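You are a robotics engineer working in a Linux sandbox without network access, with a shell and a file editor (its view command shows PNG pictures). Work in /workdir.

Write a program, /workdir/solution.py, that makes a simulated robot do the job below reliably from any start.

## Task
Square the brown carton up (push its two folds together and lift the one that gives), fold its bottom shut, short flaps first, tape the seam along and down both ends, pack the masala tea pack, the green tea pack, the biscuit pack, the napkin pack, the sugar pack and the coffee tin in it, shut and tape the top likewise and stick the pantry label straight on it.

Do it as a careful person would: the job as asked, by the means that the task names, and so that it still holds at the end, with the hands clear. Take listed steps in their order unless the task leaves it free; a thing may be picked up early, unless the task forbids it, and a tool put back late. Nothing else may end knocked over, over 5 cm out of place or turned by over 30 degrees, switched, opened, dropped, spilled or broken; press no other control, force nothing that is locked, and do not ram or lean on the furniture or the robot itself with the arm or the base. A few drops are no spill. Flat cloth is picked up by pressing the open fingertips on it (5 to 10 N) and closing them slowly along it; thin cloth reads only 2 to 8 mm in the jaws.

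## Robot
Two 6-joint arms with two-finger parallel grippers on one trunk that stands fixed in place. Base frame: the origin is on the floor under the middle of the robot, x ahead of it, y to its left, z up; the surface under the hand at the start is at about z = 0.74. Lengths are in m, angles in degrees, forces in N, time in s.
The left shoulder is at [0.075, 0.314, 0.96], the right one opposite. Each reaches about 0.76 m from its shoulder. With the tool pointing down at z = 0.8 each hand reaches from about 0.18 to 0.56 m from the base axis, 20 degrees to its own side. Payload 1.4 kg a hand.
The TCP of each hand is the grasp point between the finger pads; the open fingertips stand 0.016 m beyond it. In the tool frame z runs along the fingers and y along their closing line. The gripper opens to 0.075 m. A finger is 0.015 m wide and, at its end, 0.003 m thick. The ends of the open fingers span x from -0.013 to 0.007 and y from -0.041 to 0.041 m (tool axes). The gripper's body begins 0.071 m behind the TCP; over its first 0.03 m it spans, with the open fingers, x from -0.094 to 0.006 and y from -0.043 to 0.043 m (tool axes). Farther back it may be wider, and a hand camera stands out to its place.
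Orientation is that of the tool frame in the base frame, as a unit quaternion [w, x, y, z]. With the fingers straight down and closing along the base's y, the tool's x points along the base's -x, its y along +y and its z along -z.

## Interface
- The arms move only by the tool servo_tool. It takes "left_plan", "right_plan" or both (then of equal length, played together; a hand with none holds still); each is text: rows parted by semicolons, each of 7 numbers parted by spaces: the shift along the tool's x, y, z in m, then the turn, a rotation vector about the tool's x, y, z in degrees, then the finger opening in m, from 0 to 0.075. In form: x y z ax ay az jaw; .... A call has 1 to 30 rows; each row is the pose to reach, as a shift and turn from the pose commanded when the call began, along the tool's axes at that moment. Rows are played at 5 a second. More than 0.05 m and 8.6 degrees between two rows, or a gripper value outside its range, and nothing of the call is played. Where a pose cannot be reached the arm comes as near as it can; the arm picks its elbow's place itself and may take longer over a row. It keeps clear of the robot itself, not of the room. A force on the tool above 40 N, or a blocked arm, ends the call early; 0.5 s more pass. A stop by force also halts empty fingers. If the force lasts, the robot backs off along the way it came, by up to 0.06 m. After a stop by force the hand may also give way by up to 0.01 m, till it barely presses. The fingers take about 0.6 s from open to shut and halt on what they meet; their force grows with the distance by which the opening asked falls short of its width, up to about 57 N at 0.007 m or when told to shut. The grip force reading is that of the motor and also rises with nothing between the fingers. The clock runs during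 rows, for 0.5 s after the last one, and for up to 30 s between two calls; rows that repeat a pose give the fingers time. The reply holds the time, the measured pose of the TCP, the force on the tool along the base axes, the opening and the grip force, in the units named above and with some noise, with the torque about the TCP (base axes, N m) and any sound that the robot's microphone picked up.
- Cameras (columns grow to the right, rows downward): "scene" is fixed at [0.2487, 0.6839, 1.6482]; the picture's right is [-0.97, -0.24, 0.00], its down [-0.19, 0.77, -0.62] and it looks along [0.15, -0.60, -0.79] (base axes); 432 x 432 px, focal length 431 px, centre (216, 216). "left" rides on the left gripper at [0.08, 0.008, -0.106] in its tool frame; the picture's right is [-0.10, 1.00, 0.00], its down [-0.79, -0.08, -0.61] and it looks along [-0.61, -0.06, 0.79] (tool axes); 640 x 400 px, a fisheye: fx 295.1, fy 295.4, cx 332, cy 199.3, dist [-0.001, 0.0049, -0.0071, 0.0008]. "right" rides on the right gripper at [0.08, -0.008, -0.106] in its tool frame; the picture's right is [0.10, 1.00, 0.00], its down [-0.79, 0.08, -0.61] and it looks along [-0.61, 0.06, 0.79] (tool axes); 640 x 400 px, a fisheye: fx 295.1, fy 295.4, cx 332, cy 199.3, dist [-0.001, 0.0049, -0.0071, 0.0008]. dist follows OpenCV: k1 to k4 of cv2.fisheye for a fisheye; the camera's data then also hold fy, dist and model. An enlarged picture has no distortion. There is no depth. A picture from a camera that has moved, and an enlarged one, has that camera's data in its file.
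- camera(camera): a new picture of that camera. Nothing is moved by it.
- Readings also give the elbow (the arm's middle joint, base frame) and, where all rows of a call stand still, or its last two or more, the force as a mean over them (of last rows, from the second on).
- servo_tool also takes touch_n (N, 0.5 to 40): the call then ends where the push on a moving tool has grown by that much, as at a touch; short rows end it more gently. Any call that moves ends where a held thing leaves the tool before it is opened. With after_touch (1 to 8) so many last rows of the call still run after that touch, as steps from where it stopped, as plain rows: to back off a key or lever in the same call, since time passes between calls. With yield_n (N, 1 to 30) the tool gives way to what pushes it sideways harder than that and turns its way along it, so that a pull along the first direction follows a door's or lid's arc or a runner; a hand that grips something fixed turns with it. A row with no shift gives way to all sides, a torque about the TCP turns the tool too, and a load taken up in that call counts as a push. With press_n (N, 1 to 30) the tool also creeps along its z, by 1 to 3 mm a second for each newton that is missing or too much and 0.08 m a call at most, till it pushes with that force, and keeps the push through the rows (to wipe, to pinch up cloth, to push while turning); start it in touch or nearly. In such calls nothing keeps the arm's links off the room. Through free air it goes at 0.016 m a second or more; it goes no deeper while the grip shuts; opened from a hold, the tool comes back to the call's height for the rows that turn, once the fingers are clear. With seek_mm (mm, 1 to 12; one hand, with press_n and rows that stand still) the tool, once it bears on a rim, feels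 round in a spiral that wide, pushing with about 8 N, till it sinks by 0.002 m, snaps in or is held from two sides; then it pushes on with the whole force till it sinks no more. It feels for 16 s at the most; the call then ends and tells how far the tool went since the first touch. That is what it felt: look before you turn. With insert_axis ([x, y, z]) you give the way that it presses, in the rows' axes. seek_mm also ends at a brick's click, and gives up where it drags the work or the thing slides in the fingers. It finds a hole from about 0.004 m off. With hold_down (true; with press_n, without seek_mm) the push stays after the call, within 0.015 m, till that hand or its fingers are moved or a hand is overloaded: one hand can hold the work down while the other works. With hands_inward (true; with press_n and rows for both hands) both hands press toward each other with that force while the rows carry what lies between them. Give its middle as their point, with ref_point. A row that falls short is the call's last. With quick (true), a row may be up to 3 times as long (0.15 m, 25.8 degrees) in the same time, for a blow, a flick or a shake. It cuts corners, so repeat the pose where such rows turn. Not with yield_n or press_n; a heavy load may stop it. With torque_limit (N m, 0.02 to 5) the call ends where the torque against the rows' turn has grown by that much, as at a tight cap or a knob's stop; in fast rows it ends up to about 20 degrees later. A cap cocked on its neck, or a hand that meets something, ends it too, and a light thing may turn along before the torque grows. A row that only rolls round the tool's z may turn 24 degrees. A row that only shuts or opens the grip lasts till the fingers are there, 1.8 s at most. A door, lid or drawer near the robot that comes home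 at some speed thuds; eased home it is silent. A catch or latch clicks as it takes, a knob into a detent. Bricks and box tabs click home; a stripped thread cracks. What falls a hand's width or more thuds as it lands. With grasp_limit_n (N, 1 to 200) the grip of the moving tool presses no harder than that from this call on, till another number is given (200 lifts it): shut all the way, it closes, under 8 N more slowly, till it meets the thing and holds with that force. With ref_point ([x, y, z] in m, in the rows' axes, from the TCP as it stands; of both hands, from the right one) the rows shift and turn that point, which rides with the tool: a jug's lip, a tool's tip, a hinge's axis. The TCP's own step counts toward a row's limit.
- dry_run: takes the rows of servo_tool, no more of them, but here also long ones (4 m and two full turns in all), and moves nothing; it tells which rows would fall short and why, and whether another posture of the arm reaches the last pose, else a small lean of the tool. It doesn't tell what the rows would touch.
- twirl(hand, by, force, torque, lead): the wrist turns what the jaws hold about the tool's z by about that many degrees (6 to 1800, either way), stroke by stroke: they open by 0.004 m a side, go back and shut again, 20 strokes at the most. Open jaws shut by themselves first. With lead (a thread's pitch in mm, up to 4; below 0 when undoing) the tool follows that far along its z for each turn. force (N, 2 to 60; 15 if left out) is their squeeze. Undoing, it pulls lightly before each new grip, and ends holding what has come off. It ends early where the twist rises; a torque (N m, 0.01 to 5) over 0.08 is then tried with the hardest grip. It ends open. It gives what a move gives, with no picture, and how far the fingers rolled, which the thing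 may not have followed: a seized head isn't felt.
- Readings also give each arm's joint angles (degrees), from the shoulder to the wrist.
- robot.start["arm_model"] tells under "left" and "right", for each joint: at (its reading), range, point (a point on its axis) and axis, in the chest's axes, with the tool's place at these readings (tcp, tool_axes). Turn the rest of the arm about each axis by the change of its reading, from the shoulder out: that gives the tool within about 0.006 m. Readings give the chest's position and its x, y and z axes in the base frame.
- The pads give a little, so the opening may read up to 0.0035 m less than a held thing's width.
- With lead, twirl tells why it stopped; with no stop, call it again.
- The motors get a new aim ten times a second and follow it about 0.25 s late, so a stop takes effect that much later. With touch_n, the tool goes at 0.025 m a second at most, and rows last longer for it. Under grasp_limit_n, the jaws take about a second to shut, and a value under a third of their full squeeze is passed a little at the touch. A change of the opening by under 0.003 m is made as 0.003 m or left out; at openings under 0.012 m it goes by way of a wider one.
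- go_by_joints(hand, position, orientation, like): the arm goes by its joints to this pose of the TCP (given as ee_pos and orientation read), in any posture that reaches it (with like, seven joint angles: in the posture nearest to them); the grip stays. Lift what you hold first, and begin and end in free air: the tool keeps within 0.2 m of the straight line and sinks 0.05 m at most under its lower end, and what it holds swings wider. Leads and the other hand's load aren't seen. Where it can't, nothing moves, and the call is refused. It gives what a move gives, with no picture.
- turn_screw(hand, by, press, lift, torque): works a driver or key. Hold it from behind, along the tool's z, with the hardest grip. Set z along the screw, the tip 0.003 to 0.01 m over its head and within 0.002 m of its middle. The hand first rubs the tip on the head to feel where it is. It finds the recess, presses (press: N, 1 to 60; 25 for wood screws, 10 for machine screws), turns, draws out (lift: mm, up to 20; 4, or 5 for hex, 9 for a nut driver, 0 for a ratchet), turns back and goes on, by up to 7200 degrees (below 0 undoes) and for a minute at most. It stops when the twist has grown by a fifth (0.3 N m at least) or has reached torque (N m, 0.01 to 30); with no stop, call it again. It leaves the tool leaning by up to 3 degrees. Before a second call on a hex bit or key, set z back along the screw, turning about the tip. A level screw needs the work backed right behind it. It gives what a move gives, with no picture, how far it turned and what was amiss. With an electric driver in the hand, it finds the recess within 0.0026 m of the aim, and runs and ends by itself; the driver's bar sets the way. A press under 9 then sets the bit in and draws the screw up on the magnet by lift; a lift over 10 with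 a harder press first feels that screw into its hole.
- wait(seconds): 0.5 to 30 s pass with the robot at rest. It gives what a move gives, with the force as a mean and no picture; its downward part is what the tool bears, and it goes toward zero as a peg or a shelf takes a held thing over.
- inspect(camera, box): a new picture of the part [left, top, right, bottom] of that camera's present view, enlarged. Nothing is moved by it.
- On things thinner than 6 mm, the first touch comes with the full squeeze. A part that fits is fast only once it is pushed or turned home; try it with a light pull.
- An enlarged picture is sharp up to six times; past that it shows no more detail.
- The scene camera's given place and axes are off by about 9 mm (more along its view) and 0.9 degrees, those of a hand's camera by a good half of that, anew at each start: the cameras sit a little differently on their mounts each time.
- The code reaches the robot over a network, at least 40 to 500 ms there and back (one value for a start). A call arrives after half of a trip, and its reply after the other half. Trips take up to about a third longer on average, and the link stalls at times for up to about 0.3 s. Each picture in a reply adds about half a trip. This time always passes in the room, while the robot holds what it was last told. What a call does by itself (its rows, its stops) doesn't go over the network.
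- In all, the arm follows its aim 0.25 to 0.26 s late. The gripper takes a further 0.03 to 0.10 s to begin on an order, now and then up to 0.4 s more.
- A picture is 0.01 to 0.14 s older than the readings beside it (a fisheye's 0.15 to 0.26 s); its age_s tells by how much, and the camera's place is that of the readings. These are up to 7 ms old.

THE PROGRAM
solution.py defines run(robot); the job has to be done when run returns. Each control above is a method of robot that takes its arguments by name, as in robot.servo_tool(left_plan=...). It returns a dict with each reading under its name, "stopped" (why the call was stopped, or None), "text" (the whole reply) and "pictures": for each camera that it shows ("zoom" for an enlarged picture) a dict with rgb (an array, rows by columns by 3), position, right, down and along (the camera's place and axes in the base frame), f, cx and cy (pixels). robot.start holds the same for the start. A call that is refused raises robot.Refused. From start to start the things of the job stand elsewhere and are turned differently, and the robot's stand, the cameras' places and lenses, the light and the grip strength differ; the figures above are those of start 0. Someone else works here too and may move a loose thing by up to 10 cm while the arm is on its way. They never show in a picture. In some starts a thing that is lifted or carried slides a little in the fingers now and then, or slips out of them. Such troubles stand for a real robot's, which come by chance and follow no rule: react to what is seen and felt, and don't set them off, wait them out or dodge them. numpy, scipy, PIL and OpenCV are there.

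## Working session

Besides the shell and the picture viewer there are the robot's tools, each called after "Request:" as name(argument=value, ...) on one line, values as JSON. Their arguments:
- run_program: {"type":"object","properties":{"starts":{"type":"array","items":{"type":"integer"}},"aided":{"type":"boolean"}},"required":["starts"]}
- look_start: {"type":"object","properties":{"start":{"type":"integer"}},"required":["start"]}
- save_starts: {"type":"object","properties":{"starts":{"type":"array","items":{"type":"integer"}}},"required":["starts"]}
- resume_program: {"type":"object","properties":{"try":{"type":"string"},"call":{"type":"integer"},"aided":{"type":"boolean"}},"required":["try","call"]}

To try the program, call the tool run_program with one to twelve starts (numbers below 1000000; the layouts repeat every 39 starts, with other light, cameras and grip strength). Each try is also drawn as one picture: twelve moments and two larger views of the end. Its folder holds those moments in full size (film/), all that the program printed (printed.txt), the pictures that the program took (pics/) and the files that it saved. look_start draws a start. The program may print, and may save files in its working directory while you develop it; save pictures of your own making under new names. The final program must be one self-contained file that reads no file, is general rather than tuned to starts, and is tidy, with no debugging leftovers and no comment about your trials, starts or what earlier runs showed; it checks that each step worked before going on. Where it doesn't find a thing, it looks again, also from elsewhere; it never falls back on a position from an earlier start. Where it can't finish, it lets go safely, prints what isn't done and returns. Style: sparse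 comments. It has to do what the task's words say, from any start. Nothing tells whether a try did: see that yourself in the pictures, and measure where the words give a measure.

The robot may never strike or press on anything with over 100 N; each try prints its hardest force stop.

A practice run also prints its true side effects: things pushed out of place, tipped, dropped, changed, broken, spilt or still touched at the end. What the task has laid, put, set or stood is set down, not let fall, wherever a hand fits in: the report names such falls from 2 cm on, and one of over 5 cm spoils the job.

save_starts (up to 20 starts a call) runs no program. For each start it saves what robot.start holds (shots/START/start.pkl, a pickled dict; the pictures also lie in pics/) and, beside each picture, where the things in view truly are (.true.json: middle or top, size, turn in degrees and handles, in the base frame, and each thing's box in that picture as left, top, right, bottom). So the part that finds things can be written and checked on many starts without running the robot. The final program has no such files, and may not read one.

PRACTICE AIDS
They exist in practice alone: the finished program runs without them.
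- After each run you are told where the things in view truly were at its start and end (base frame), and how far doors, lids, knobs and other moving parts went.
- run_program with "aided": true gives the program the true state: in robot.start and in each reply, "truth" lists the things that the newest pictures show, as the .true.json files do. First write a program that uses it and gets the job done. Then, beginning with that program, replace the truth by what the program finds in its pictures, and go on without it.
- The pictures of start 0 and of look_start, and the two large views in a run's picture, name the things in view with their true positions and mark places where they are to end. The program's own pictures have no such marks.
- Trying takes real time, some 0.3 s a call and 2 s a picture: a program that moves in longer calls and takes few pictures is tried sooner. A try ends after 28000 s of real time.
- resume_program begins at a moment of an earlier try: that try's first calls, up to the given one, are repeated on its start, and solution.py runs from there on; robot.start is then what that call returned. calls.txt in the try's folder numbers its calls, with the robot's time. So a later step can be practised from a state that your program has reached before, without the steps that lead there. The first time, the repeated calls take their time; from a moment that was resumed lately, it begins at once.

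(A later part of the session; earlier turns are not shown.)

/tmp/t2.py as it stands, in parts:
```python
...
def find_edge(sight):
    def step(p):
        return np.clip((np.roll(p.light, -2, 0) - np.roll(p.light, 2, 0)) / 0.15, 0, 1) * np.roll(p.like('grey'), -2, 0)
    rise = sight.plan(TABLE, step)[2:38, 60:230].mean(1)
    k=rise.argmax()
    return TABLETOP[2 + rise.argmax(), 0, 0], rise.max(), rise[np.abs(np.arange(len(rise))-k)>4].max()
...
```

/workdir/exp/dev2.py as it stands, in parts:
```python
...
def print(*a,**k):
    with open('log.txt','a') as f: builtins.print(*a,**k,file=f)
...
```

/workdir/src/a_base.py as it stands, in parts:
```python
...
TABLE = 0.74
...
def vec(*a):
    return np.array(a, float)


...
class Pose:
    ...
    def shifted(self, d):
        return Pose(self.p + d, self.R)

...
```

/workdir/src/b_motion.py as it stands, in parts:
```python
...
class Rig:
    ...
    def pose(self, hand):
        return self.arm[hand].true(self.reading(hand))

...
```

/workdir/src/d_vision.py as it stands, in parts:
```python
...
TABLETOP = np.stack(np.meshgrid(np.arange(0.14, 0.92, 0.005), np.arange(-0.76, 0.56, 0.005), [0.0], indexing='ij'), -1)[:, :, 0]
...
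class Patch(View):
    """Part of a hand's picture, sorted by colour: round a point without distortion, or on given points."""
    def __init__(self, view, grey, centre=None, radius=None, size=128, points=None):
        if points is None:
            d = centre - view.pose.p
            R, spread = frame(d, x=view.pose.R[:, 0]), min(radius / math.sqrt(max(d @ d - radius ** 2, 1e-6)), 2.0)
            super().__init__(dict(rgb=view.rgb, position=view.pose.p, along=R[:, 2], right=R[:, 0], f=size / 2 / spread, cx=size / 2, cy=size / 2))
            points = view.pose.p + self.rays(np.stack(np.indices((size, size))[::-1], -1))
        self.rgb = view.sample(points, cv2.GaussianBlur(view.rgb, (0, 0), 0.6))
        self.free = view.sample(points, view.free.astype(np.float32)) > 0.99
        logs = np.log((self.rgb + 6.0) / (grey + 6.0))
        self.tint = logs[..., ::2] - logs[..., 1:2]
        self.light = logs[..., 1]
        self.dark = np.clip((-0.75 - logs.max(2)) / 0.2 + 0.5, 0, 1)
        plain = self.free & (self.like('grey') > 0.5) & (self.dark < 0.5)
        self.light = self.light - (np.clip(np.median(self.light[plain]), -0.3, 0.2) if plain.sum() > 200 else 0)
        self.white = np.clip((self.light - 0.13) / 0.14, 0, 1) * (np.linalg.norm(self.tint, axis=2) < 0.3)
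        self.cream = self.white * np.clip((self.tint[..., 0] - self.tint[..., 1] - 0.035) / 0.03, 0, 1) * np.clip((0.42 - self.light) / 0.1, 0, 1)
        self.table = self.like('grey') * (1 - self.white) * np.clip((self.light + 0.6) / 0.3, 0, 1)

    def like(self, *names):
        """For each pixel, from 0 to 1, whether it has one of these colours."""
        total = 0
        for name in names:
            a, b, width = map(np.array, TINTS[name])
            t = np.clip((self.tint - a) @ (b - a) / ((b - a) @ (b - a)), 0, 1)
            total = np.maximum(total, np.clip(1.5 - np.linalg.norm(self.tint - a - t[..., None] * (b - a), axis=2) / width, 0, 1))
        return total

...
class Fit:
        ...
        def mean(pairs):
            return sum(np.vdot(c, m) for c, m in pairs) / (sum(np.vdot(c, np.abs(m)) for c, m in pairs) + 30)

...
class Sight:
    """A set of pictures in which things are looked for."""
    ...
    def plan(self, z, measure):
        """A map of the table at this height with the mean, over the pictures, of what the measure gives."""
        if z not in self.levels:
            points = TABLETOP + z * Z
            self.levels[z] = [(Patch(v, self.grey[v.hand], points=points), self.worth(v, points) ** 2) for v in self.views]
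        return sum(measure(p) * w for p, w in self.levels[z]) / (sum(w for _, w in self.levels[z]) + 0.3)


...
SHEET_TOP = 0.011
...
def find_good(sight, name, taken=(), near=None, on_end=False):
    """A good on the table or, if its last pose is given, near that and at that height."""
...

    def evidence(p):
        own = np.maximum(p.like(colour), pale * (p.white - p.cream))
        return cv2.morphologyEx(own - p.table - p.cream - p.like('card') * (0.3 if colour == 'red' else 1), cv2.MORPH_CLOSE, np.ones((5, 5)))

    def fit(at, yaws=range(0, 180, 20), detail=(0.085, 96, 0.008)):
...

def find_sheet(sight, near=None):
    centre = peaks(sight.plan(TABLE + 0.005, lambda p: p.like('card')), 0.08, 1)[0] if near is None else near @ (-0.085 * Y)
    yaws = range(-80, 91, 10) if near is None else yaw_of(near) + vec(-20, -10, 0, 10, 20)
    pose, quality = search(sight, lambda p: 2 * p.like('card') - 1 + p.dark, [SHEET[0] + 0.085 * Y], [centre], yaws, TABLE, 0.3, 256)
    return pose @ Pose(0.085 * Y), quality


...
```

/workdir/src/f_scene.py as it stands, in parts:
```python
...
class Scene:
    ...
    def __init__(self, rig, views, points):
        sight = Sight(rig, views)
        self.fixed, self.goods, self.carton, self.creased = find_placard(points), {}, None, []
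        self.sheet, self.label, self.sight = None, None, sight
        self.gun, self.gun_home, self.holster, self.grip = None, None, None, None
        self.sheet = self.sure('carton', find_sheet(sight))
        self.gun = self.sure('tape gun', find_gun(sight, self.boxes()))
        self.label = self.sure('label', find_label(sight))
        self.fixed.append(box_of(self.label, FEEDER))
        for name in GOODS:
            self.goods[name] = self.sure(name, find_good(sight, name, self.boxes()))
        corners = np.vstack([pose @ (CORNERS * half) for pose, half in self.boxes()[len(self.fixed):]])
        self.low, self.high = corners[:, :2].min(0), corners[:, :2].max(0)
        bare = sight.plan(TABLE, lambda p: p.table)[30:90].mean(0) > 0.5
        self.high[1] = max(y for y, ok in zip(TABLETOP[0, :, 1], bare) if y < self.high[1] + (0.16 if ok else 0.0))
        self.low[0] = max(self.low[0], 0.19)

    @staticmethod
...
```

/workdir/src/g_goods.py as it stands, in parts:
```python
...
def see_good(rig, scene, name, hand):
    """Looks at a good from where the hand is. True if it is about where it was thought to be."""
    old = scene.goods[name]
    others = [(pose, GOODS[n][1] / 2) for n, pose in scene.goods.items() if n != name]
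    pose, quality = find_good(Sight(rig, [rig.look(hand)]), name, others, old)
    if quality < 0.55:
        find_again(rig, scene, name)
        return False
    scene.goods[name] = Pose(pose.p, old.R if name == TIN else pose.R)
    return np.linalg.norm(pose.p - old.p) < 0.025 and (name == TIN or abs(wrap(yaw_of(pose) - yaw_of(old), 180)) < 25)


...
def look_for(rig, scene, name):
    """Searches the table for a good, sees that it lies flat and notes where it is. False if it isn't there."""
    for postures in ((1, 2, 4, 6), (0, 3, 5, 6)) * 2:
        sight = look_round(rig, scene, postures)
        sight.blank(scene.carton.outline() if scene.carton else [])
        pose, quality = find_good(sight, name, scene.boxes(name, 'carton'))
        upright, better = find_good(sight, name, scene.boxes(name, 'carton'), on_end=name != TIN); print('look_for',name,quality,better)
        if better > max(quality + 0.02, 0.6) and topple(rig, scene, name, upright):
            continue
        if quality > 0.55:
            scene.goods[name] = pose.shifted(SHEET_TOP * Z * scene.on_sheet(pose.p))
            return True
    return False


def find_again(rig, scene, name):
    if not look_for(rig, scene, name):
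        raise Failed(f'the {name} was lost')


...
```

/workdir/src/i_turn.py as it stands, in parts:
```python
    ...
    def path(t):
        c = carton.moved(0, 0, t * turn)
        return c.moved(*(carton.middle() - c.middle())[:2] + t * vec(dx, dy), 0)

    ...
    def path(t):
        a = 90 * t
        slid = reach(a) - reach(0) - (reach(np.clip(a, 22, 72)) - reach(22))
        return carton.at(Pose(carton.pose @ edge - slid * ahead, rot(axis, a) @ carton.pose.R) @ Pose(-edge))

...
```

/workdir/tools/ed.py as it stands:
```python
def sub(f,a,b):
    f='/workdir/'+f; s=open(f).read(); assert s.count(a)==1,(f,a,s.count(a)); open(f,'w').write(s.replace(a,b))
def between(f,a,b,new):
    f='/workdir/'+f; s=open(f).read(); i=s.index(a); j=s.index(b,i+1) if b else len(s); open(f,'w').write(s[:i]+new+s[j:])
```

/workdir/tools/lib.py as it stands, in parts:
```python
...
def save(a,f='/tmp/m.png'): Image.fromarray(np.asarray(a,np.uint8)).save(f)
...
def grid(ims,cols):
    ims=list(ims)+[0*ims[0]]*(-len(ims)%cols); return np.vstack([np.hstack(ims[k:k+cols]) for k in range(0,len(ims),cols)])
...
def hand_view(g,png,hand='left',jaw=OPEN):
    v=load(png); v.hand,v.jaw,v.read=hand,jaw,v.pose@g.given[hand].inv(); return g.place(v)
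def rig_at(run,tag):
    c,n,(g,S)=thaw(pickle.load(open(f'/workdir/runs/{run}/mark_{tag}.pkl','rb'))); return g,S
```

```bash
cd /workdir; cat tools/ed.py; cat exp/dev2.py; tail -n 30 runs/109_start121/log.txt | cut -c1-200; ls runs/109_start121 runs/109_start121/pics | head -40
```

```text
def sub(f,a,b):
    f='/workdir/'+f; s=open(f).read(); assert s.count(a)==1,(f,a,s.count(a)); open(f,'w').write(s.replace(a,b))
def between(f,a,b,new):
    f='/workdir/'+f; s=open(f).read(); i=s.index(a); j=s.index(b,i+1) if b else len(s); open(f,'w').write(s[:i]+new+s[j:])


# ---- dev layer 2: logging robot, state snapshots
import time
def freeze(v):
    if isinstance(v,dict): return {k:freeze(x) for k,x in v.items()}
    if isinstance(v,(list,tuple)): return type(v)(freeze(x) for x in v)
    if type(v).__name__ in globals() and isinstance(globals()[type(v).__name__],type) and hasattr(v,'__dict__'):
        return {'__c':type(v).__name__,**{k:freeze(x) for k,x in v.__dict__.items() if k not in('robot','rig') and not callable(x)}}
    return v
def thaw(v):
        d={k:thaw(x) for k,x in v.items() if k!='__c'}
        if '__c' not in v: return d
        o=object.__new__(globals()[v['__c']]); o.__dict__.update(d); return o
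    if isinstance(v,(list,tuple)): return type(v)(thaw(x) for x in v)
    return v
class Spy:
    def __init__(s,robot): s.r=robot; s.start=robot.start; s.T=dict(truth(robot.start)); s.now=dict(s.T); s.n=0; s.t0=time.time()
    def __getattr__(s,k):
        f=getattr(s.r,k)
        if k=='Refused' or not callable(f): return f
        def call(**a):
            r=f(**a); s.n+=1; s.now=truth(r); s.T.update(s.now); return r
        return call
def mark(g,tag,*state):
    """snapshot for resuming: resume at the printed call"""
    g.wait(0.5) if hasattr(g,'wait') else setattr(g,'last',g.robot.wait(seconds=0.5))
    pickle.dump((g.last['clock'],g.robot.n,freeze((g,)+state)),open(f'mark_{tag}.pkl','wb'))
    print(f'[{tag} call {g.robot.n} t={g.last["clock"]:.0f} real {time.time()-g.robot.t0:.0f}]')
def restore(robot,run,tag):
    c,n,st=pickle.load(open(f'/workdir/runs/{run}/mark_{tag}.pkl','rb')); st=thaw(st); g=st[0]
    g.__dict__.setdefault('weight',dict.fromkeys(HANDS)); g.heard=''
    st[1].__dict__.setdefault('creased',[])
    old={h:g.reading(h) for h in HANDS}; g.robot=Spy(robot); g.robot.n=n; g.last=robot.start
    d=max(np.linalg.norm(g.reading(h).p-old[h].p) for h in HANDS)
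    if d>0.002: print('RESUME MISMATCH',d)
    return st
def keepviews(g,tag,views):
    pickle.dump((freeze(views),dict(g.robot.T),g.grey,dict(g.robot.now)),open(f'views_{tag}.pkl','wb'))
def off(P,Q,per=360): return f"{np.round((P.p-Q.p)[:2]*1000).astype(int).tolist()} {wrap(yaw_of(P)-yaw_of(Q),per):.1f}"
def true_sheet(T):
    P=carton_pose({n:t for n,t in T.items()})[0]; return Pose([*P.p[:2],TABLE],rot(Z,yaw_of(P)))
def scene_errors(S,T):
    t=T['pantry label']; o=['label '+off(S.label,Pose(t['centre'],rot(Z,t['yaw']+90)),180),'gun '+off(S.gun,gun_truth(T))]
    if S.sheet is not None: o.append('sheet '+off(S.sheet,true_sheet(T),180))
    o+=[n[:3]+' '+off(P,Pose(T[n]['centre'],rot(Z,T[n]['yaw'])),180 if 'tin' not in n else .01) for n,P in S.goods.items()]
    print(' | '.join(o))
Rig=_Rig
def rp(g,tag):
    print(' ',tag,*[f"{h[0]} F{np.round(g.force(h)).astype(int).tolist()} w{g.width(h)}" for h in HANDS if np.linalg.norm(g.force(h))>2.5 or g.jaw[h]==0],cstate(g.robot.now),(g.ended or '')[:50])
def true_good(g,n):
    t=g.robot.T[n]; return Pose(t['centre'],rot(Z,t['yaw']))
def traced(name,say):
    f=globals()[name]
    def w(*a,**k):
        r=f(*a,**k); s=_safe(say)(r,*a,**k)
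        if s: print(f't{a[0].last["clock"]:.0f} c{a[0].robot.n} {name}',s,(a[0].ended or '')[:60])
        return r
    globals()[name]=w
def carton_err(g,C):
    try: M,th=carton_mid(g.robot.now)
    except Exception: return 'unseen'
    y=M.R[:,1]; z=M.R[:,0]*np.sign(M.R[:,0]@C.pose.R[:,2]); y=y*np.sign(y@C.pose.R[:,1]); e=M.R@vec(0,-cosd(th),sind(th)); x=cross(y,z); e*=np.sign(e@x)
    return f"at {np.round(C.middle(),3).tolist()} yaw {C.yaw():.1f} err {np.round(1000*(C.middle()-M.p)).astype(int).tolist()} {wrap(C.yaw()-math.degrees(math.atan2(-y[0],y[1])),180):.1f} skew {C.skew:.1f}/{math.degrees(math.asin(e@y)):.1f} {[round(v) for v in C.flaps.values()]} {flaps(g.robot.now)}"
LOOKS=[]
_find_carton=find_carton
def find_carton(sight,guess,**k):
    r=_find_carton(sight,guess,**k); LOOKS.append(r[1])
    pickle.dump(freeze((sight.views,sight.grey,guess,k,r,SPY[0].now)),open(f'carton_{SPY[0].n:04d}.pkl','wb')); return r
SPY=[]
_si=Spy.__init__
def _init(s,robot): _si(s,robot); SPY[:]=[s]
Spy.__init__=_init
per=lambda n: .01 if n==TIN else 180
traced('see_good',lambda r,g,S,n,h: f"{n[:3]} {r} err {off(S.goods[n],true_good(g,n),per(n))}")
traced('pick',lambda r,g,S,n,h,way: f"{n[:3]} {h} {way} {r is not None} w {g.width(h)} inhand {np.round(1000*(g.pose(h).inv()@true_good(g,n).p)).astype(int).tolist()} believed {r and np.round(1000*r.inv().p).astype(int).tolist()}")
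traced('put',lambda r,g,S,n,h,grip,goal: f"{n[:3]} {r} {np.round(goal.p,3).tolist()} err {off(goal,true_good(g,n),per(n))}")
traced('drag',lambda r,g,S,n,h,R,goal: f"{n[:3]} {h} err {off(goal,true_good(g,n),per(n))}")
traced('see_sheet',lambda r,g,S: f"{np.round(r.p[:2],3).tolist()} {yaw_of(r):.0f} err {off(r,true_sheet(g.robot.now))}")
traced('see_carton',lambda r,g,S,*a,**k: f"q{max(LOOKS[-1-len(a):]):.2f} "+carton_err(g,r))
def _und(r,g,S): scene_errors(S,g.robot.T); return str(r)
traced('undisturbed',_und)
def grip_truth(g):
    return gun_full(g,g.robot.T).inv()@g.pose('right')
def gs(g,S,tag,grip,file='log.txt'):
    s=''
    if 'red tape gun' in g.robot.now:
        G=gun_full(g,g.robot.now); P=G.inv()@g.pose('right')
        s=f"a{math.degrees(math.atan2(P.R[0,2],-P.R[2,2])):.0f} tcp{np.round(1000*P.p).astype(int).tolist()}"
        try:
            O=Pose(carton_mid(g.robot.T)[0].p+HIGH/2*Z,S.carton.pose.R); s+=f" true{np.round(1000*(O.inv()@(G@ROLLER))).astype(int).tolist()} C{np.round(1000*O.p).astype(int).tolist()}"
        except Exception: pass
    with open(file,'a') as f: builtins.print(' ',tag,s,'F',np.round(g.force('right')).astype(int).tolist(),' '.join(str(v) for k,v in g.last.items() if 'sound' in k or 'heard' in k),(g.ended or '')[:90],file=f)
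traced('grasp_gun',lambda r,g,S,grip: f"{r} w {g.width('right')} gun {np.round(S.gun.p,3).tolist()} {yaw_of(S.gun):.0f} err {off(S.gun,gun_truth(g.robot.T))}")
import traceback,builtins
_play=Rig.play
def _logged(g,rows,**k):
    r=_play(g,rows,**k)
    with open('trace.txt','a') as f: builtins.print(g.robot.n,f"t{g.last['clock']:.0f}",'>'.join([s.name for s in traceback.extract_stack()[-6:-2] if s.name not in('w','<lambda>')][-2:]),*[f"{h[0]}{np.round(1000*g.pose(h).p).astype(int).tolist()}F{np.round(g.force(h)).astype(int).tolist()}w{1000*g.width(h):.0f}".replace(' ','') for h in rows],cstate(g.robot.now),file=f)
    if r: print(f'STOP c{g.robot.n}',[f.name for f in traceback.extract_stack()[-5:-2]],r.replace('approached as far as the arm can','')[:170],[g.joints(h).round().astype(int).tolist() for h in rows])
    return r
Rig.play=_logged
def print(*a,**k):
    with open('log.txt','a') as f: builtins.print(*a,**k,file=f)
def resumed(robot):
    s=robot.start; best=None
    for f in sorted(glob.glob(f'/workdir/runs/*_start{start_no()}/marks.txt'),reverse=True):
        for line in open(f):
            tag,call,clock,*p=line.split()
            d=abs(float(clock)-s['clock'])*.002+np.abs(np.array(p,float)-(s['left_ee_pos']+s['right_ee_pos'])).max()
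            if best is None or d<best[0]-2e-4: best=(d,f.split('/')[-2],tag)
    print('resume',best); return best[2],restore(robot,*best[1:])
_mark=mark
def mark(g,tag,*state):
    _mark(g,tag,*state)
    with open('marks.txt','a') as f: builtins.print(tag,g.robot.n,g.last['clock'],*g.last['left_ee_pos'],*g.last['right_ee_pos'],file=f)
_calibrate=calibrate
def calibrate(g,views,touches=()):
    if touches and SPY: pickle.dump(freeze((g,views,touches,g.robot.T)),open('stock.pkl','wb'))
    return _calibrate(g,views,touches)
def drive(robot,steps,stop=None):
    """steps: list of (tag, function(rig, scene))"""
    tag='stock'
    try:
        if robot.start.get('clock'): tag,(g,S)=resumed(robot)
        else:
            g=Rig(Spy(robot)); S=take_stock(g); scene_errors(S,g.robot.T); mark(g,'stock',S)
        tags=['stock']+[t for t,_ in steps]
        for tag,f in steps[tags.index(tag):]:
            f(g,S); mark(g,tag,S)
            if tag==stop: break
        builtins.print('ok',tag)
    except Exception as e:
        print([(f.name,f.line[:60]) for f in traceback.extract_tb(e.__traceback__)[-3:]],repr(e)); builtins.print('FAILED',tag,repr(e)[:150])
def good_in(g,S,n):
    t=g.robot.now.get(n)
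    if not t: return 'unseen'
    try: M=carton_mid(g.robot.T)[0]; p=S.carton.pose.R.T@(np.array(t['centre'])-M.p)
    except Exception: return 'nocarton'
    return f"in{np.round(1000*p[:2]).astype(int).tolist()} h{1000*(t['centre'][2]-GOODS[n][1][2]/2-TABLE-FLOOR):.0f} yaw{wrap(t['yaw']+90-S.carton.yaw(),180):.0f} tilt{t.get('tilt','')}"
traced('stow',lambda r,g,S,n,grip: f"{n[:3]} {r} "+' | '.join(f'{m[:3]} {good_in(g,S,m)}' for m in list(SLOTS)[:list(SLOTS).index(n)+1]))
def ls(g,tag,pic=None):
    t=g.robot.now.get('pantry label')
    print(' ',tag,t and (t['centre'],t['yaw'],t['tilt'],t['size'],t['foot_top_z'],'inhand',np.round(1000*(g.pose('right').inv()@t['centre'])).astype(int).tolist()),*[f"{h[0]} F{np.round(g.force(h)).astype(int).tolist()} w{g.width(h)}" for h in HANDS],[v for k,v in g.last.items() if 'sound' in k or 'heard' in k],(g.ended or '')[:60])
    if pic is not None:
        v=View(g.robot.start['pictures']['scene']) if 'scene' in g.robot.start.get('pictures',{}) else View(g.robot.camera(camera='scene')['pictures']['scene'])
        c=v.project(pic[None])[0]; r=42; g.robot.inspect(camera='scene',box=[int(c[0]-r),int(c[1]-r),int(c[0]+r),int(c[1]+r)])
def snap(g,hand='left',r=70):
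    g.look(hand); v=View(g.robot.camera(camera='scene')['pictures']['scene']); c=v.project((g.pose(hand).p+.08*Z)[None])[0]
    g.robot.inspect(camera='scene',box=[int(c[0]-r),int(c[1]-r),int(c[0]+r),int(c[1]+r)])
def _safe(f):
    def w(*a,**k):
        try: return f(*a,**k)
        except (KeyError,IndexError,ValueError,TypeError): return 'n/a'
    return w
for _n in ('scene_errors','grip_truth','good_in','ls','gs','rp'): globals()[_n]=_safe(globals()[_n])
look_for napkin pack 0.8918936 0.6389059
t2396 c1332 see_good nap False err [-1, -6] -0.0 
t2396 c1332 pick nap left (0, 0.0, 0) False w 0.0748 inhand [218, -159, 301] believed None 
look_for napkin pack 0.8946116 0.6448001
t2431 c1351 see_good nap False err [-3, -5] 0.0 
t2431 c1351 pick nap left (0, 0.0, 0) False w 0.0748 inhand [216, -166, 304] believed None 
look_for napkin pack 0.89284086 0.6344078
t2466 c1370 see_good nap False err [-2, -5] 0.1 
t2466 c1370 pick nap left (0, 0.0, 0) False w 0.0748 inhand [217, -166, 299] believed None 
look_for napkin pack 0.8924925 0.6572418
t2502 c1390 see_good nap False err [-3, -5] -0.3 
t2502 c1390 pick nap left (0, 0.0, 0) False w 0.0748 inhand [222, -164, 303] believed None 
look_for napkin pack 0.899844 0.646096
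t2539 c1410 see_good nap False err [-2, -5] 0.1 
t2539 c1410 pick nap left (0, 0.0, 0) False w 0.0748 inhand [217, -164, 302] believed None 
look_for napkin pack 0.9001266 0.6500163
t2576 c1431 see_good nap False err [-2, -5] -0.9 
t2576 c1431 pick nap left (0, 0.0, 0) False w 0.0748 inhand [220, -166, 301] believed None 
look_for napkin pack 0.89474034 0.6217983
t2612 c1450 see_good nap False err [-2, -4] 1.4 
t2612 c1450 pick nap left (0, 0.0, 0) False w 0.0748 inhand [217, -162, 303] believed None 
t2617 c1452 see_good nap False err [19, 13] 0.2 
t2617 c1452 pick nap left (0, 0.0, 0) False w 0.0748 inhand [2, 4, 94] believed None 
look_for napkin pack 0.8949597 0.6409758
t2648 c1471 see_good nap False err [-2, -5] 0.0 
t2648 c1471 pick nap left (0, 0.0, 0) False w 0.0748 inhand [217, -164, 302] believed None 
look_for napkin pack 0.8961361 0.6329304
t2684 c1490 see_good nap False err [-2, -5] -0.5 
t2684 c1490 pick nap left (0, 0.0, 0) False w 0.0748 inhand [217, -165, 302] believed None 
[('attempt', 'return step(rig, scene)'), ('make_room', 'clear(rig, scene, zones, later)'), ('clear', "raise Failed('no room could be made for the carton')")] Failed('no room could be made for the cart
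runs/109_start121:
calls.txt
film
film.png
log.txt
mark_stock.pkl
marks.txt
pics
printed.txt
solution.py
stock.pkl
trace.txt

runs/109_start121/pics:
000_left.json
000_left.png
000_right.json
000_right.png
000_scene.json
000_scene.png
005_left.json
005_left.png
008_left.json
008_left.png
010_left.json
010_left.png
013_left.json
013_left.png
015_left.json
015_left.png
018_left.json
018_left.png
020_left.json
020_left.png
023_right.json
023_right.png
025_right.json
025_right.png
027_right.json
027_right.png
```

```bash
cd /workdir; cat exp/dev.py exp/full.py; cat tools/t_find.py; cat tools/t_stock.py
```

```text
# ---- dev
import pickle,os,glob
_Rig=Rig
def truth(r):
    t = r.get('truth') or []
    if isinstance(t, dict): t = t.get('things', t)
    return {x['name']: x for x in t}
def gun_truth(T):
    t=T['red tape gun']; R=rot(Z,t['yaw'])
    return Pose(np.array(t['centre'])+R@vec(0.037,0.0095,0),R)
def gun_full(g,T):
    t=T['red tape gun']; c,h=np.array(t['centre']),np.array(t['handles'][0])
    gy=g.pose('right').R[:,1]
    d=c-h
    gy=gy*np.sign(gy@d) if abs(gy@d)>0.006 else gy
    e=unit(d); n=unit(gy-e*(e@gy)); a=math.atan2(0.0175,0.093)
    gx=e*math.cos(a)-n*math.sin(a); gy=e*math.sin(a)+n*math.cos(a)
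    R=np.column_stack([gx,gy,np.cross(gx,gy)])
    return Pose(c+R@vec(0.037,0.0095,0),R)
def start_no(): return int(os.getcwd().split('start')[-1])
def theta(T):
    for n in ('left','right'):
        if f'brown carton {n} wall' in T: return T[f'brown carton {n} wall']['now']
    return 180-T['brown carton back wall']['now']
def wall_frames(th):
    t=0.00175; c,s=math.cos(math.radians(th)),math.sin(math.radians(th))
    e=vec(0,-c,s); n=vec(0,s,c); a=vec(0,-0.125,t); b=vec(0,0.125,t)
    return dict(front=(vec(0,0,0),Z,None), right=(a+0.085*e-t*n,n,a), left=(b+0.085*e+t*n,-n,b+0.17*e), back=(vec(0,0,t)+0.17*e+t*Z,-Z,a+0.17*e))
def carton_pose(T):
    """(pose of the front wall's centre, theta) from whatever parts are seen"""
    def fit(th):
        W=wall_frames(th); A,B=[],[]
        for n,t in T.items():
            w=n.split()[2:]
            if not n.startswith('brown carton') or w==['inside']: continue
            if not w: A.append(0*Z); B.append(t['centre']); continue
            c,nn,pv=W[w[0]]
            if w[1]=='wall': A+=[c,pv]; B+=[t['centre'],t['pivot']]; continue
            d=X if w[1]=='top' else -X; a=math.radians(t['now']); p=c+0.0505*d
            A+=[p,p+0.0425*(math.cos(a)*d+math.sin(a)*nn)]; B+=[t['pivot'],t['centre']]
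        A,B=np.array(A),np.array(B); R=Rotation.align_vectors(B-B.mean(0),A-A.mean(0))[0].as_matrix()
        P=Pose(B.mean(0)-R@A.mean(0),R); return P,np.abs(P@A-B).max()
    try: th=theta(T)
    except KeyError: th=min(np.arange(60,110,1.0),key=lambda a:fit(a)[1])
    return fit(th)[0],th
def carton_mid(T):
    P,th=carton_pose(T); W=wall_frames(th); return Pose(P@((W['left'][0]+W['right'][0])/2),P.R),th
def flaps(T):
    return ' '.join(''.join(w[0] for w in n.split()[2:4])+f"={t['now']:.0f}" for n,t in sorted(T.items()) if n.endswith('flap') and abs(t['now'])>1.5)
def cstate(T):
    try: M,th=carton_mid(T)
    except Exception as e: return 'unseen'
    return f"M {np.round(M.p,3).tolist()} rv {np.round(np.degrees(rotvec(M.R))).astype(int).tolist()} th {th:.0f} {flaps(T)}"
TAGS='room square stands bshort flaps strip1 half strip2 side upright packed tshort top strip3 half2 strip4 gun label end'.split()
STAGES=[(t,(lambda g,S,n=n,f=f: attempt(g,S,n,globals().get(f.__name__,f)))) for t,(n,f) in zip(TAGS,STEPS)]
STOP=None
def run(robot):
    drive(robot,STAGES,stop=STOP)
exec(open('/workdir/tools/lib.py').read())
import time
runs=sys.argv[1:] or ['077_start1','077_start22','077_start26','077_start9','095_start10','095_start12','095_start18','095_start25','095_start30','095_start4','095_start5','095_start7']
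rng=np.random.default_rng(0); one={n:[] for n in GOODS}; many={n:[] for n in GOODS}; absent={n:[] for n in GOODS}
t0=time.time()
for run in runs:
    g,views,pts,T=stocked(run); _,S=rig_at(run,'stock')
    tr={n:Pose(T[n]['centre'],rot(Z,T[n]['yaw'])) for n in GOODS}
    m=np.median([S.goods[n].p-tr[n].p for n in GOODS],0)*(1,1,0)
    err=lambda n,P,q:(run,1000*np.linalg.norm((P.p-tr[n].p-m)[:2]),0 if n==TIN else abs(wrap(yaw_of(P)-yaw_of(tr[n]),180)),q)
    s=Sight(g,[views[k+j] for j in (0,7) for k in (1,2,4,6)])
    for n in GOODS:
        many[n].append(err(n,*find_good(s,n,S.boxes(n))))
        absent[n].append(find_good(s,n,S.boxes()+[(tr[n],vec(.06,.06,.02))])[1])
        near=sorted([v for v in views if v.sample((tr[n]@(CORNERS*GOODS[n][1]/2))[None],v.free.astype(np.float32)).min()>.5],key=lambda v:np.linalg.norm(v.pose.p-tr[n].p))[:2]
        for v in near:
            if np.linalg.norm(v.pose.p-tr[n].p)<.36:
                guess=Pose(tr[n].p+m+np.r_[rng.normal(size=2)*.006,0],rot(Z,rng.normal()*5)@tr[n].R)
                one[n].append(err(n,*find_good(Sight(g,[v]),n,S.boxes(n,'carton'),guess)))
for tag,D in (('many',many),('one',one)):
    for n,L in D.items():
        a=np.array([l[1:] for l in L]); print(tag,n[:3],len(L),'mm',np.percentile(a[:,0],(50,90,100)).round(),'deg',np.percentile(a[:,1],(50,90,100)).round(),'q',np.percentile(a[:,2],(0,10,50)).round(2),[(l[0][9:],round(l[1]),round(float(l[3]),2)) for l in L if l[1]>12 or l[3]<.5][:6],'absent',np.sort(absent[n])[-2:].round(2) if tag=='many' else '')
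g,S=rig_at('095_start18','upright')
for f,n,P in (('098_start18/pics/638_left.png','biscuit pack',flat((.45,.24,90),.755)),('101_start18/pics/664_left.png','napkin pack',S.goods['napkin pack'])):
    P,q=find_good(Sight(g,[hand_view(g,'runs/'+f)]),n,(),P); print(n,P.p.round(3),round(yaw_of(P)),q)
print(time.time()-t0)
import sys,time; sys.path.insert(0,'/workdir/tools')
from lib import *; import lib
runs=sorted({f.split('/')[-2] for p in ('stocked.pkl','stock.pkl') for f in glob.glob('/workdir/runs/*/'+p)})
runs=[r for r in runs if len(sys.argv)<2 or r>=sys.argv[1]]
Q=[]
def sure(name,found): Q.append(round(float(found[1]),2)); return found[0]
Scene.sure=staticmethod(sure)
for run in runs:
    g,views,pts,T=stocked(run); Q.clear(); S=Scene(g,views,pts)
    e=[1000*np.linalg.norm((S.goods[n].p-T[n]['centre'])[:2]) for n in GOODS if n in T]
    o=[1000*np.linalg.norm((a.p-b)[:2]) for a,b in ((S.sheet,true_sheet(T).p),(S.gun,gun_truth(T).p),(S.label,T['pantry label']['centre']))]
    print(run,min(Q),Q.index(min(Q)),round(max(e)),np.round(o),flush=True)
```

```bash
cd /workdir; cat >> tools/t_find.py <<'E'
g,S=rig_at('109_start121','stock'); P0=S.goods['napkin pack']; out=[]
for f in sorted(glob.glob('runs/109_start121/pics/*_left.png'),key=lambda f:int(f.split('/')[-1].split('_')[0]))[-60:]:
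    v=hand_view(g,f)
    if np.linalg.norm((v.pose.p-P0.p))<.22 and len(out)<4:
        P,q=find_good(Sight(g,[v]),'napkin pack',(),P0); out.append((f[-13:-9],round(1000*np.linalg.norm(P.p-P0.p)),round(float(q),2)))
print(out)
E
python3 tools/t_find.py 2>&1 | cut -c1-250
python3 - <<'E'
import sys; sys.path.insert(0,'/workdir/tools')
from ed import *
sub('src/d_vision.py',"""        self.white = np.clip((self.light - 0.13) / 0.14, 0, 1)""","""        least = 0.13 if centre is None else max(0.13, np.percentile(self.light * self.free, 95) - 0.3)
        self.white = np.clip((self.light - least) / 0.14, 0, 1)""")
E
python3 tools/t_find.py 2>&1 | cut -c1-250
```

```text
many mas 12 mm [2. 4. 5.] deg [1. 2. 2.] q [0.92 0.93 0.97] [] absent [0.75 0.78]
many gre 12 mm [4. 5. 6.] deg [1. 2. 2.] q [0.9  0.93 0.96] [] absent [0.53 0.59]
many bis 12 mm [3. 5. 7.] deg [1. 2. 3.] q [0.91 0.94 0.97] [] absent [0.82 0.87]
many cof 12 mm [2. 8. 8.] deg [0. 0. 0.] q [0.95 0.96 0.97] [] absent [0.97 0.98]
many sug 12 mm [ 3.  6. 85.] deg [1. 3. 5.] q [0.87 0.91 0.94] [('25', 85, 0.94)] absent [0.89 0.94]
many nap 12 mm [3. 7. 8.] deg [1. 3. 4.] q [0.84 0.85 0.87] [] absent [0.64 0.64]
one mas 8 mm [ 4.  8. 10.] deg [2. 3. 3.] q [0.82 0.9  0.96] [] absent 
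one gre 6 mm [3. 7. 8.] deg [1. 1. 1.] q [0.8  0.88 0.96] [] absent 
one bis 2 mm [6. 6. 6.] deg [3. 3. 3.] q [0.95 0.95 0.96] [] absent 
one cof 9 mm [ 3. 10. 11.] deg [0. 0. 0.] q [0.95 0.95 0.95] [] absent 
one sug 11 mm [ 5. 12. 18.] deg [1. 3. 5.] q [0.91 0.93 0.95] [('12', 12, 0.94), ('18', 18, 0.93)] absent 
one nap 9 mm [ 5.  8. 12.] deg [2. 2. 4.] q [0.84 0.84 0.87] [] absent 
biscuit pack [0.452 0.238 0.755] 92 0.89787066
napkin pack [0.344 0.259 0.753] 116 0.7932657
43.7535445690155
[('1366', 209, 0.4), ('1404', 171, 0.42), ('1424', 196, 0.33), ('1443', 27, 0.5)]
many mas 12 mm [2. 4. 5.] deg [1. 2. 2.] q [0.92 0.93 0.97] [] absent [0.75 0.78]
many gre 12 mm [4. 5. 6.] deg [1. 2. 2.] q [0.9  0.93 0.96] [] absent [0.53 0.59]
many bis 12 mm [3. 5. 7.] deg [1. 2. 3.] q [0.91 0.94 0.97] [] absent [0.82 0.87]
many cof 12 mm [2. 7. 8.] deg [0. 0. 0.] q [0.95 0.96 0.97] [] absent [0.97 0.98]
many sug 12 mm [ 3.  6. 85.] deg [1. 3. 5.] q [0.87 0.91 0.94] [('25', 85, 0.94)] absent [0.89 0.94]
many nap 12 mm [3. 7. 8.] deg [1. 3. 4.] q [0.84 0.85 0.87] [] absent [0.64 0.64]
one mas 8 mm [ 4.  8. 10.] deg [2. 3. 3.] q [0.82 0.9  0.96] [] absent 
one gre 6 mm [3. 7. 8.] deg [1. 1. 1.] q [0.8  0.88 0.96] [] absent 
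one bis 2 mm [6. 6. 6.] deg [3. 3. 3.] q [0.95 0.95 0.96] [] absent 
one cof 9 mm [ 3. 10. 11.] deg [0. 0. 0.] q [0.95 0.95 0.95] [] absent 
one sug 11 mm [ 5. 12. 18.] deg [1. 3. 5.] q [0.91 0.93 0.95] [('12', 12, 0.94), ('18', 18, 0.93)] absent 
one nap 9 mm [ 5.  8. 12.] deg [2. 2. 4.] q [0.84 0.84 0.87] [] absent 
biscuit pack [0.452 0.24  0.755] 92 0.87090683
napkin pack [0.344 0.259 0.753] 116 0.7932657
45.46070623397827
[('1366', 209, 0.4), ('1404', 171, 0.42), ('1424', 196, 0.33), ('1443', 27, 0.5)]
```

```bash
cd /workdir; cat > /tmp/t.py <<'E'
import sys; sys.path.insert(0,'/workdir/tools')
from lib import *
g,S=rig_at('109_start121','stock'); P0=S.goods['napkin pack']; print(P0.p)
ims=[]
for n in ('1366','1443'):
    v=hand_view(g,f'runs/109_start121/pics/{n}_left.png')
    p=Patch(v,g.grey['left'],P0.p,0.08,128)
    print(np.percentile(p.light[p.free],(5,25,50,75,95)))
    G=lambda a:np.dstack([np.clip(a,0,1)*255]*3).astype(np.uint8)
    ims+=[cv2.resize(v.rgb[:,120:520],(128,128)),p.rgb,G(p.light+.4),G(p.white),G(p.cream),G(p.table),G(p.like('blue'))]
save(cv2.resize(grid(ims,7),None,fx=1.4,fy=1.4))
E
python3 /tmp/t.py
```

```text
[0.397 0.153 0.753]
[-0.625 -0.323 -0.046  0.184  0.371]
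[-0.689 -0.381 -0.09   0.135  0.324]
```

View /tmp/m.png

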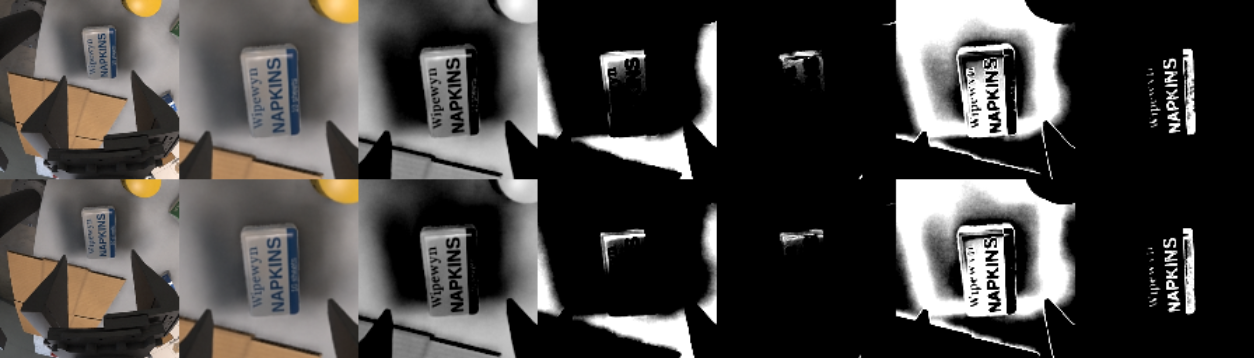

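```bash
cd /workdir; python3 - <<'E'
import sys; sys.path.insert(0,'/workdir/tools')
from ed import *
between('src/d_vision.py',"        plain = self.free & (self.like('grey')","    def like(","""        self.plain = self.free & (self.like('grey') > 0.5) & (self.dark < 0.5)
        self.grade(np.clip(np.median(self.light[self.plain]), -0.3, 0.2) if self.plain.sum() > 200 else 0)

    def grade(self, level):
        \"\"\"Tells white things from the table, which has this brightness.\"\"\"
        self.light = self.light - level
        self.white = np.clip((self.light - 0.13) / 0.14, 0, 1) * (np.linalg.norm(self.tint, axis=2) < 0.3)
        self.cream = self.white * np.clip((self.tint[..., 0] - self.tint[..., 1] - 0.035) / 0.03, 0, 1) * np.clip((0.42 - self.light) / 0.1, 0, 1)
        self.table = self.like('grey') * (1 - self.white) * np.clip((self.light + 0.6) / 0.3, 0, 1)

    def unshade(self):
        levels = np.clip(self.light * self.plain * 100 + 128, 0, 255).astype(np.uint8)
        self.grade(cv2.medianBlur(levels, len(levels) // 3 * 2 + 1) / 100 - 1.28)

""")
sub('src/d_vision.py',"""    def evidence(p):
        own =""","""    def evidence(p):
        if near is not None:
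            p.unshade()
        own =""")
E
python3 tools/t_find.py 2>&1 | cut -c1-250 | tail -n 10
```

```text
one mas 8 mm [ 4.  8. 10.] deg [2. 3. 3.] q [0.82 0.9  0.96] [] absent 
one gre 6 mm [3. 7. 8.] deg [1. 1. 1.] q [0.8  0.88 0.96] [] absent 
one bis 2 mm [6. 6. 6.] deg [3. 3. 3.] q [0.95 0.95 0.96] [] absent 
one cof 9 mm [ 3. 10. 11.] deg [0. 0. 0.] q [0.95 0.95 0.95] [] absent 
one sug 11 mm [ 5. 12. 18.] deg [1. 3. 5.] q [0.91 0.93 0.95] [('12', 12, 0.94), ('18', 18, 0.93)] absent 
one nap 9 mm [ 6.  8. 12.] deg [1. 2. 3.] q [0.84 0.84 0.88] [] absent 
biscuit pack [0.452 0.238 0.755] 92 0.89767003
napkin pack [0.344 0.259 0.753] -64 0.7971958
42.980876207351685
[('1366', 209, 0.4), ('1404', 171, 0.42), ('1424', 20, 0.42), ('1443', 19, 0.47)]
```

```bash
cd /workdir; sed -i 's/^    print(np.percentile/    p.unshade(); print(np.percentile/' /tmp/t.py; python3 /tmp/t.py
```

```text
[0.397 0.153 0.753]
[-0.625 -0.286 -0.025  0.156  0.376]
[-0.673 -0.336 -0.055  0.12   0.327]
```

View /tmp/m.png

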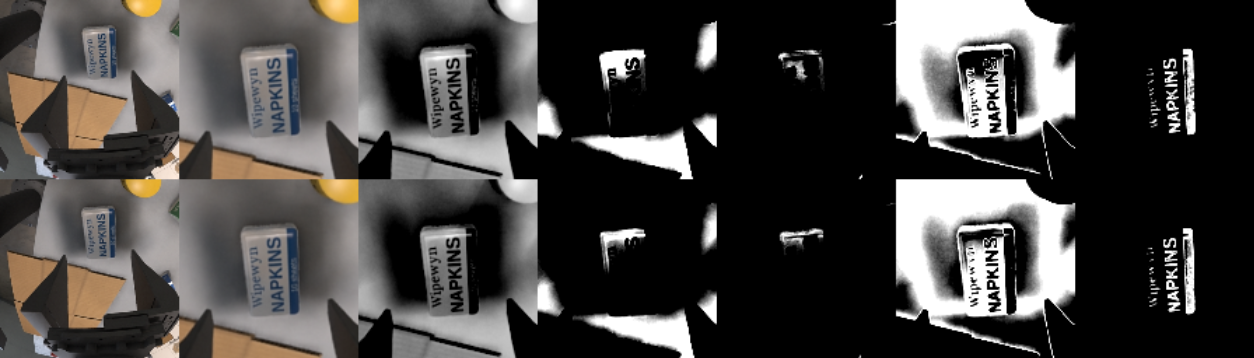

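```bash
cd /workdir; python3 - <<'E'
import sys; sys.path.insert(0,'/workdir/tools')
from ed import *
between('src/d_vision.py',"        self.plain = self.free & (self.like('grey')","    def like(","""        plain = self.free & (self.like('grey') > 0.5) & (self.dark < 0.5)
        self.light = self.light - (np.clip(np.median(self.light[plain]), -0.3, 0.2) if plain.sum() > 200 else 0)
        self.white = np.clip((self.light - 0.13) / 0.14, 0, 1) * (np.linalg.norm(self.tint, axis=2) < 0.3)
        self.cream = self.white * np.clip((self.tint[..., 0] - self.tint[..., 1] - 0.035) / 0.03, 0, 1) * np.clip((0.42 - self.light) / 0.1, 0, 1)
        self.table = self.like('grey') * (1 - self.white) * np.clip((self.light + 0.6) / 0.3, 0, 1)

""")
sub('src/d_vision.py',"""        if near is not None:
            p.unshade()
""","")
sub('src/g_goods.py',"""    if quality < 0.55:
        find_again(rig, scene, name)
        return False
    scene.goods""","""    just_found, scene.found = scene.found is old, None
    if quality < 0.65:  # it is gone, or it lies in the hand's shadow
        if not just_found:
            find_again(rig, scene, name)
        return just_found
    scene.goods""")
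sub('src/g_goods.py',"""            scene.goods[name] = pose.shifted(SHEET_TOP""","""            scene.goods[name] = scene.found = pose.shifted(SHEET_TOP""")
sub('src/f_scene.py',"""        self.sheet, self.label, self.sight = None, None, sight
""","""        self.sheet, self.label, self.found, self.sight = None, None, None, sight
""")
sub('src/f_scene.py',"""        self.low[0] = max(self.low[0], 0.19)
""","""        self.low[0] = max(self.low[0], 0.19, find_edge(sight) + 0.012)
""")
sub('src/d_vision.py',"""def find_sheet(sight""",'''def find_edge(sight):
    """The x of the table's near edge, where the picture turns lighter all along a line."""
    def step(p):
        return np.clip((np.roll(p.light, -2, 0) - np.roll(p.light, 2, 0)) / 0.15, 0, 1) * np.roll(p.like('grey'), -2, 0)

    rise = sight.plan(TABLE, step)[2:38, 60:230].mean(1)
    return TABLETOP[2 + rise.argmax(), 0, 0]


def find_sheet(sight''')
sub('exp/dev2.py',"st[1].__dict__.setdefault('creased',[])","st[1].__dict__.setdefault('creased',[]); st[1].__dict__.setdefault('found',None)")
E
grep -n "see_good" src/*.py; cat src/l_pack.py | sed -n 1,125p
```

```text
src/g_goods.py:46:def see_good(rig, scene, name, hand):
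src/g_goods.py:119:    if not see_good(rig, scene, name, hand):
src/g_goods.py:250:    if not see_good(rig, scene, name, hand):
src/g_goods.py:261:    see_good(rig, scene, name, hand)


FLOOR, INSIDE = 0.008, 0.085
# Two rows of three; the first two of a row are pushed to the long walls. Each is let down at x, y and slid to the right.
SLOTS = {'masala tea pack': (0.022, -0.074, 0.011), 'green tea pack': (-0.022, -0.074, 0.011), 'biscuit pack': (0, -0.074, 0.011),
         'napkin pack': (0.022, 0.034, 0), 'sugar pack': (-0.022, 0.019, 0), TIN: (-0.003, 0.012, 0)}


def in_carton(carton, x, y, height):
    """A frame over the carton's floor, leaning so that the wrist of a hand on it stays clear of the flaps."""
    lean = 260 * (x + 0.018 * (y > 0))
    return carton.pose @ Pose(vec(x, y, FLOOR + height - carton.depth), rot(Z, -90) @ rot(X, lean))


def lower_into(rig, over, at, dodges):
    """Goes down from one pose to the other, a little aside if something is met. Returns the trim that got it there."""
    trim = rig.settle('left', over)
    for dodge in dodges:
        for t in (0.42, 0.7, 1):
            rig.move(left=over.toward(at, t).shifted(trim + dodge), speed=0.05)
            if rig.ended or rig.pose('left').p[2] > over.toward(at, t).p[2] + 0.009:
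                break
        else:
            rp(rig,f'low {(rig.pose("left").p-at.p).round(3)}')
            return trim + dodge
        snap(rig); rp(rig,f'BLOCKED {t} {(rig.pose("left").p-over.toward(at,t).p).round(3)}')
        rig.move(left=[over.shifted(trim + dodge), over.shifted(trim)], speed=0.08)
    return None


def entry_of(carton, pose):
    """The same pose, raised to where the fingers are between the standing flaps."""
    return Pose([*pose.p[:2], carton.pose.p[2] + 0.05], pose.R)


def push_aside(rig, scene, name):
    """The shut fingertips go down beside a good and push it to its wall. True if they got there."""
    x, y, _ = SLOTS[name]
    (_, width, height), s, across = GOODS[name][1], math.copysign(1, x), scene.carton.pose.R[:, 0]
    y, R = (-0.08, leaned(9 * s, 40)) if y < 0 else (0.008, leaned(0, -1))

    def fingers(x, above):
        return in_carton(scene.carton, s * x, y, height + above) @ Pose(0 * Z, R) @ Pose(-TIP)

    over, end, done = fingers(-0.02, 0.016), fingers(INSIDE - width + 0.003, -0.015), False
    if rig.cmd['left'].p[2] > scene.carton.pose.p[2] + 0.03:
        rig.travel('left', entry_of(scene.carton, fingers(0, 0)), scene.boxes(), jaw=0.0)
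    rig.move(left=[0.0] * 3)
    if rig.width('left') > 0.01:
        rig.move(left=[0.06] * 3 + [entry_of(scene.carton, fingers(0, 0))], speed=0.08)
        return False
    rig.move(left=[over, over], speed=0.08)
    trim = lower_into(rig, over, fingers(-0.02, -0.015), [k * across for k in (0, -0.006 * s, 0.006 * s)])
    if trim is not None:
        rig.move(left=end.shifted(trim), speed=0.04); rp(rig,f'pushed {(rig.pose("left").p-end.p).round(3)} {good_in(rig,scene,name)}')
        done = s * (end.p - rig.pose('left').p) @ across < 0.014
        rig.move(left=fingers(0.015, -0.012).shifted(trim), speed=0.08)
    rig.move(left=[fingers(0, 0.016), entry_of(scene.carton, fingers(0, 0))], speed=0.08)
    return done


def stow(rig, scene, name, grip):
    """Takes a good down the middle of the carton and sets it in its slot. False if it is still outside."""
    x, y, slide = SLOTS[name]
    (across, along, _), (_, width, height) = scene.carton.pose.R.T, GOODS[name][1]
    slot = in_carton(scene.carton, x, y, height / 2 + 0.002)
    at = slot.shifted(abs(slot.R[2, 1]) * width / 2 * Z) @ grip
    over, entry = at.shifted(0.046 * Z), entry_of(scene.carton, in_carton(scene.carton, 0, y + 0.004 * (y < 0), 0) @ grip)
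    rig.travel('left', entry, scene.boxes(name), speed=0.12, spin=30)
    if not holding(rig, 'left', name):
        let_go(rig, 'left', OPEN)
        return not look_for(rig, scene, name)
    rig.move(left=[over.shifted(0.012 * Z - 0.2 * x * across), over], speed=0.08)
    trim = lower_into(rig, over, at, [0 * Z, 0.008 * along, 0.008 * across, -0.008 * across, -0.008 * along, 0.016 * along])
    if trim is None and holding(rig, 'left', name):
        rig.move(left=entry, speed=0.08)
        put(rig, scene, name, 'left', grip, scene.goods[name])
        return False
    if trim is not None:
        rig.move(left=[at.shifted(trim - slide * along + up * Z) for up in (0.002, -0.002)], speed=0.04); rp(rig,f'set {(rig.pose("left").p-at.p).round(3)} {good_in(rig,scene,name)}')
    let_go(rig, 'left', opening(name, 0.004))
    rig.move(left=[over.shifted(-slide / 2 * along)] + [entry] * (abs(x) < 0.01), speed=0.08)
    return True


def restage(rig, scene, name):
    """Moves a good to where the left hand can take it in the way that its slot asks for. The carton makes way if it must."""
    boxes, zones, aside = scene.boxes(name), [(scene.carton.pose, vec(0.11, 0.15, 0))], False
    for _ in range(7):
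        if packing_way(rig, name, scene.goods[name], boxes):
            return
        spots = (s for spacing in (0.03, 0.016) for s in free_spots(scene, name, zones, spacing) if packing_way(rig, name, s, boxes))
        if plan := plan_carry(rig, scene, name, spots, ['left']):
            if grip := pick(rig, scene, name, *plan[:2]):
                put(rig, scene, name, plan[0], grip, plan[2])
        elif plan := plan_drag(rig, scene, name):
            drag(rig, scene, name, *plan)
        elif not aside:
            bring(rig, scene, scene.stowage @ flat((0.02, -0.11, 0), 0), near=0.03, askew=8)
            aside = True
    raise Failed(f'the {name} is out of reach')


def pack_good(rig, scene, name):
    for _ in range(8):
        bring(rig, scene, scene.stowage @ flat((0, 0.005, -3), 0), near=0.02, askew=5)
        way = packing_way(rig, name, scene.goods[name], scene.boxes(name))
        if way is None:
            restage(rig, scene, name)
        elif grip := pick(rig, scene, name, 'left', way):
            if stow(rig, scene, name, grip):
                return
            see_carton(rig, scene)
    raise Failed(f'the {name} could not be packed')


def pack(rig, scene):
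    for name in [name for name in SLOTS if name in scene.goods]:
        pack_good(rig, scene, name)
        del scene.goods[name]
        for _ in range(3):
            placed = abs(SLOTS[name][0]) < 0.01 or push_aside(rig, scene, name)
            see_carton(rig, scene)
            if placed:
                break
```

```bash
cd /workdir; ls runs/109_start126/pics | grep png | sort -n | tail -n 12 | tr '\n' ' '; echo; ls runs/109_start131/pics | grep png | sort -n | tail -n 12 | tr '\n' ' '; echo; ls runs/109_start132/pics | grep png | sort -n | tail -n 12| tr '\n' ' '; echo; cat > /tmp/t.py <<'E'
import sys; sys.path.insert(0,'/workdir/tools')
from lib import *
ims=[]
for run,tag,lo,c in (('109_start126','half2',1001,(.42,-.30)),('109_start131','half',544,(.42,-.44)),('109_start132','flaps',384,(.42,-.35))):
    g,S=rig_at(run,tag)
    fs=[f for f in sorted(glob.glob(f'runs/{run}/pics/*_right.png'),key=lambda f:int(f.split('/')[-1].split('_')[0])) if int(f.split('/')[-1].split('_')[0])>=lo][:4]
    print([f.split('/')[-1] for f in fs])
    for f in fs:
        v=hand_view(g,f,'right'); ims.append(Patch(v,g.grey['right'],vec(*c,TABLE+.05),0.2,260).rgb)
save(grid(ims,4))
E
python3 /tmp/t.py
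```

```text
1138_right.png 1140_right.png 1143_right.png 1146_right.png 1148_right.png 1150_right.png 1152_right.png 1154_right.png 1157_right.png 1159_right.png 1161_right.png 1163_right.png 
694_right.png 696_right.png 698_right.png 701_right.png 704_right.png 706_right.png 708_right.png 710_right.png 713_right.png 715_right.png 717_right.png 719_right.png 
382_right.png 383_right.png 388_right.png 390_right.png 392_right.png 394_right.png 397_left.png 398_right.png 404_left.png 405_right.png 410_left.png 411_right.png 
['1001_right.png', '1003_right.png', '1005_right.png', '1007_right.png']
['544_right.png', '546_right.png', '548_right.png', '550_right.png']
['388_right.png', '390_right.png', '392_right.png', '394_right.png']
```

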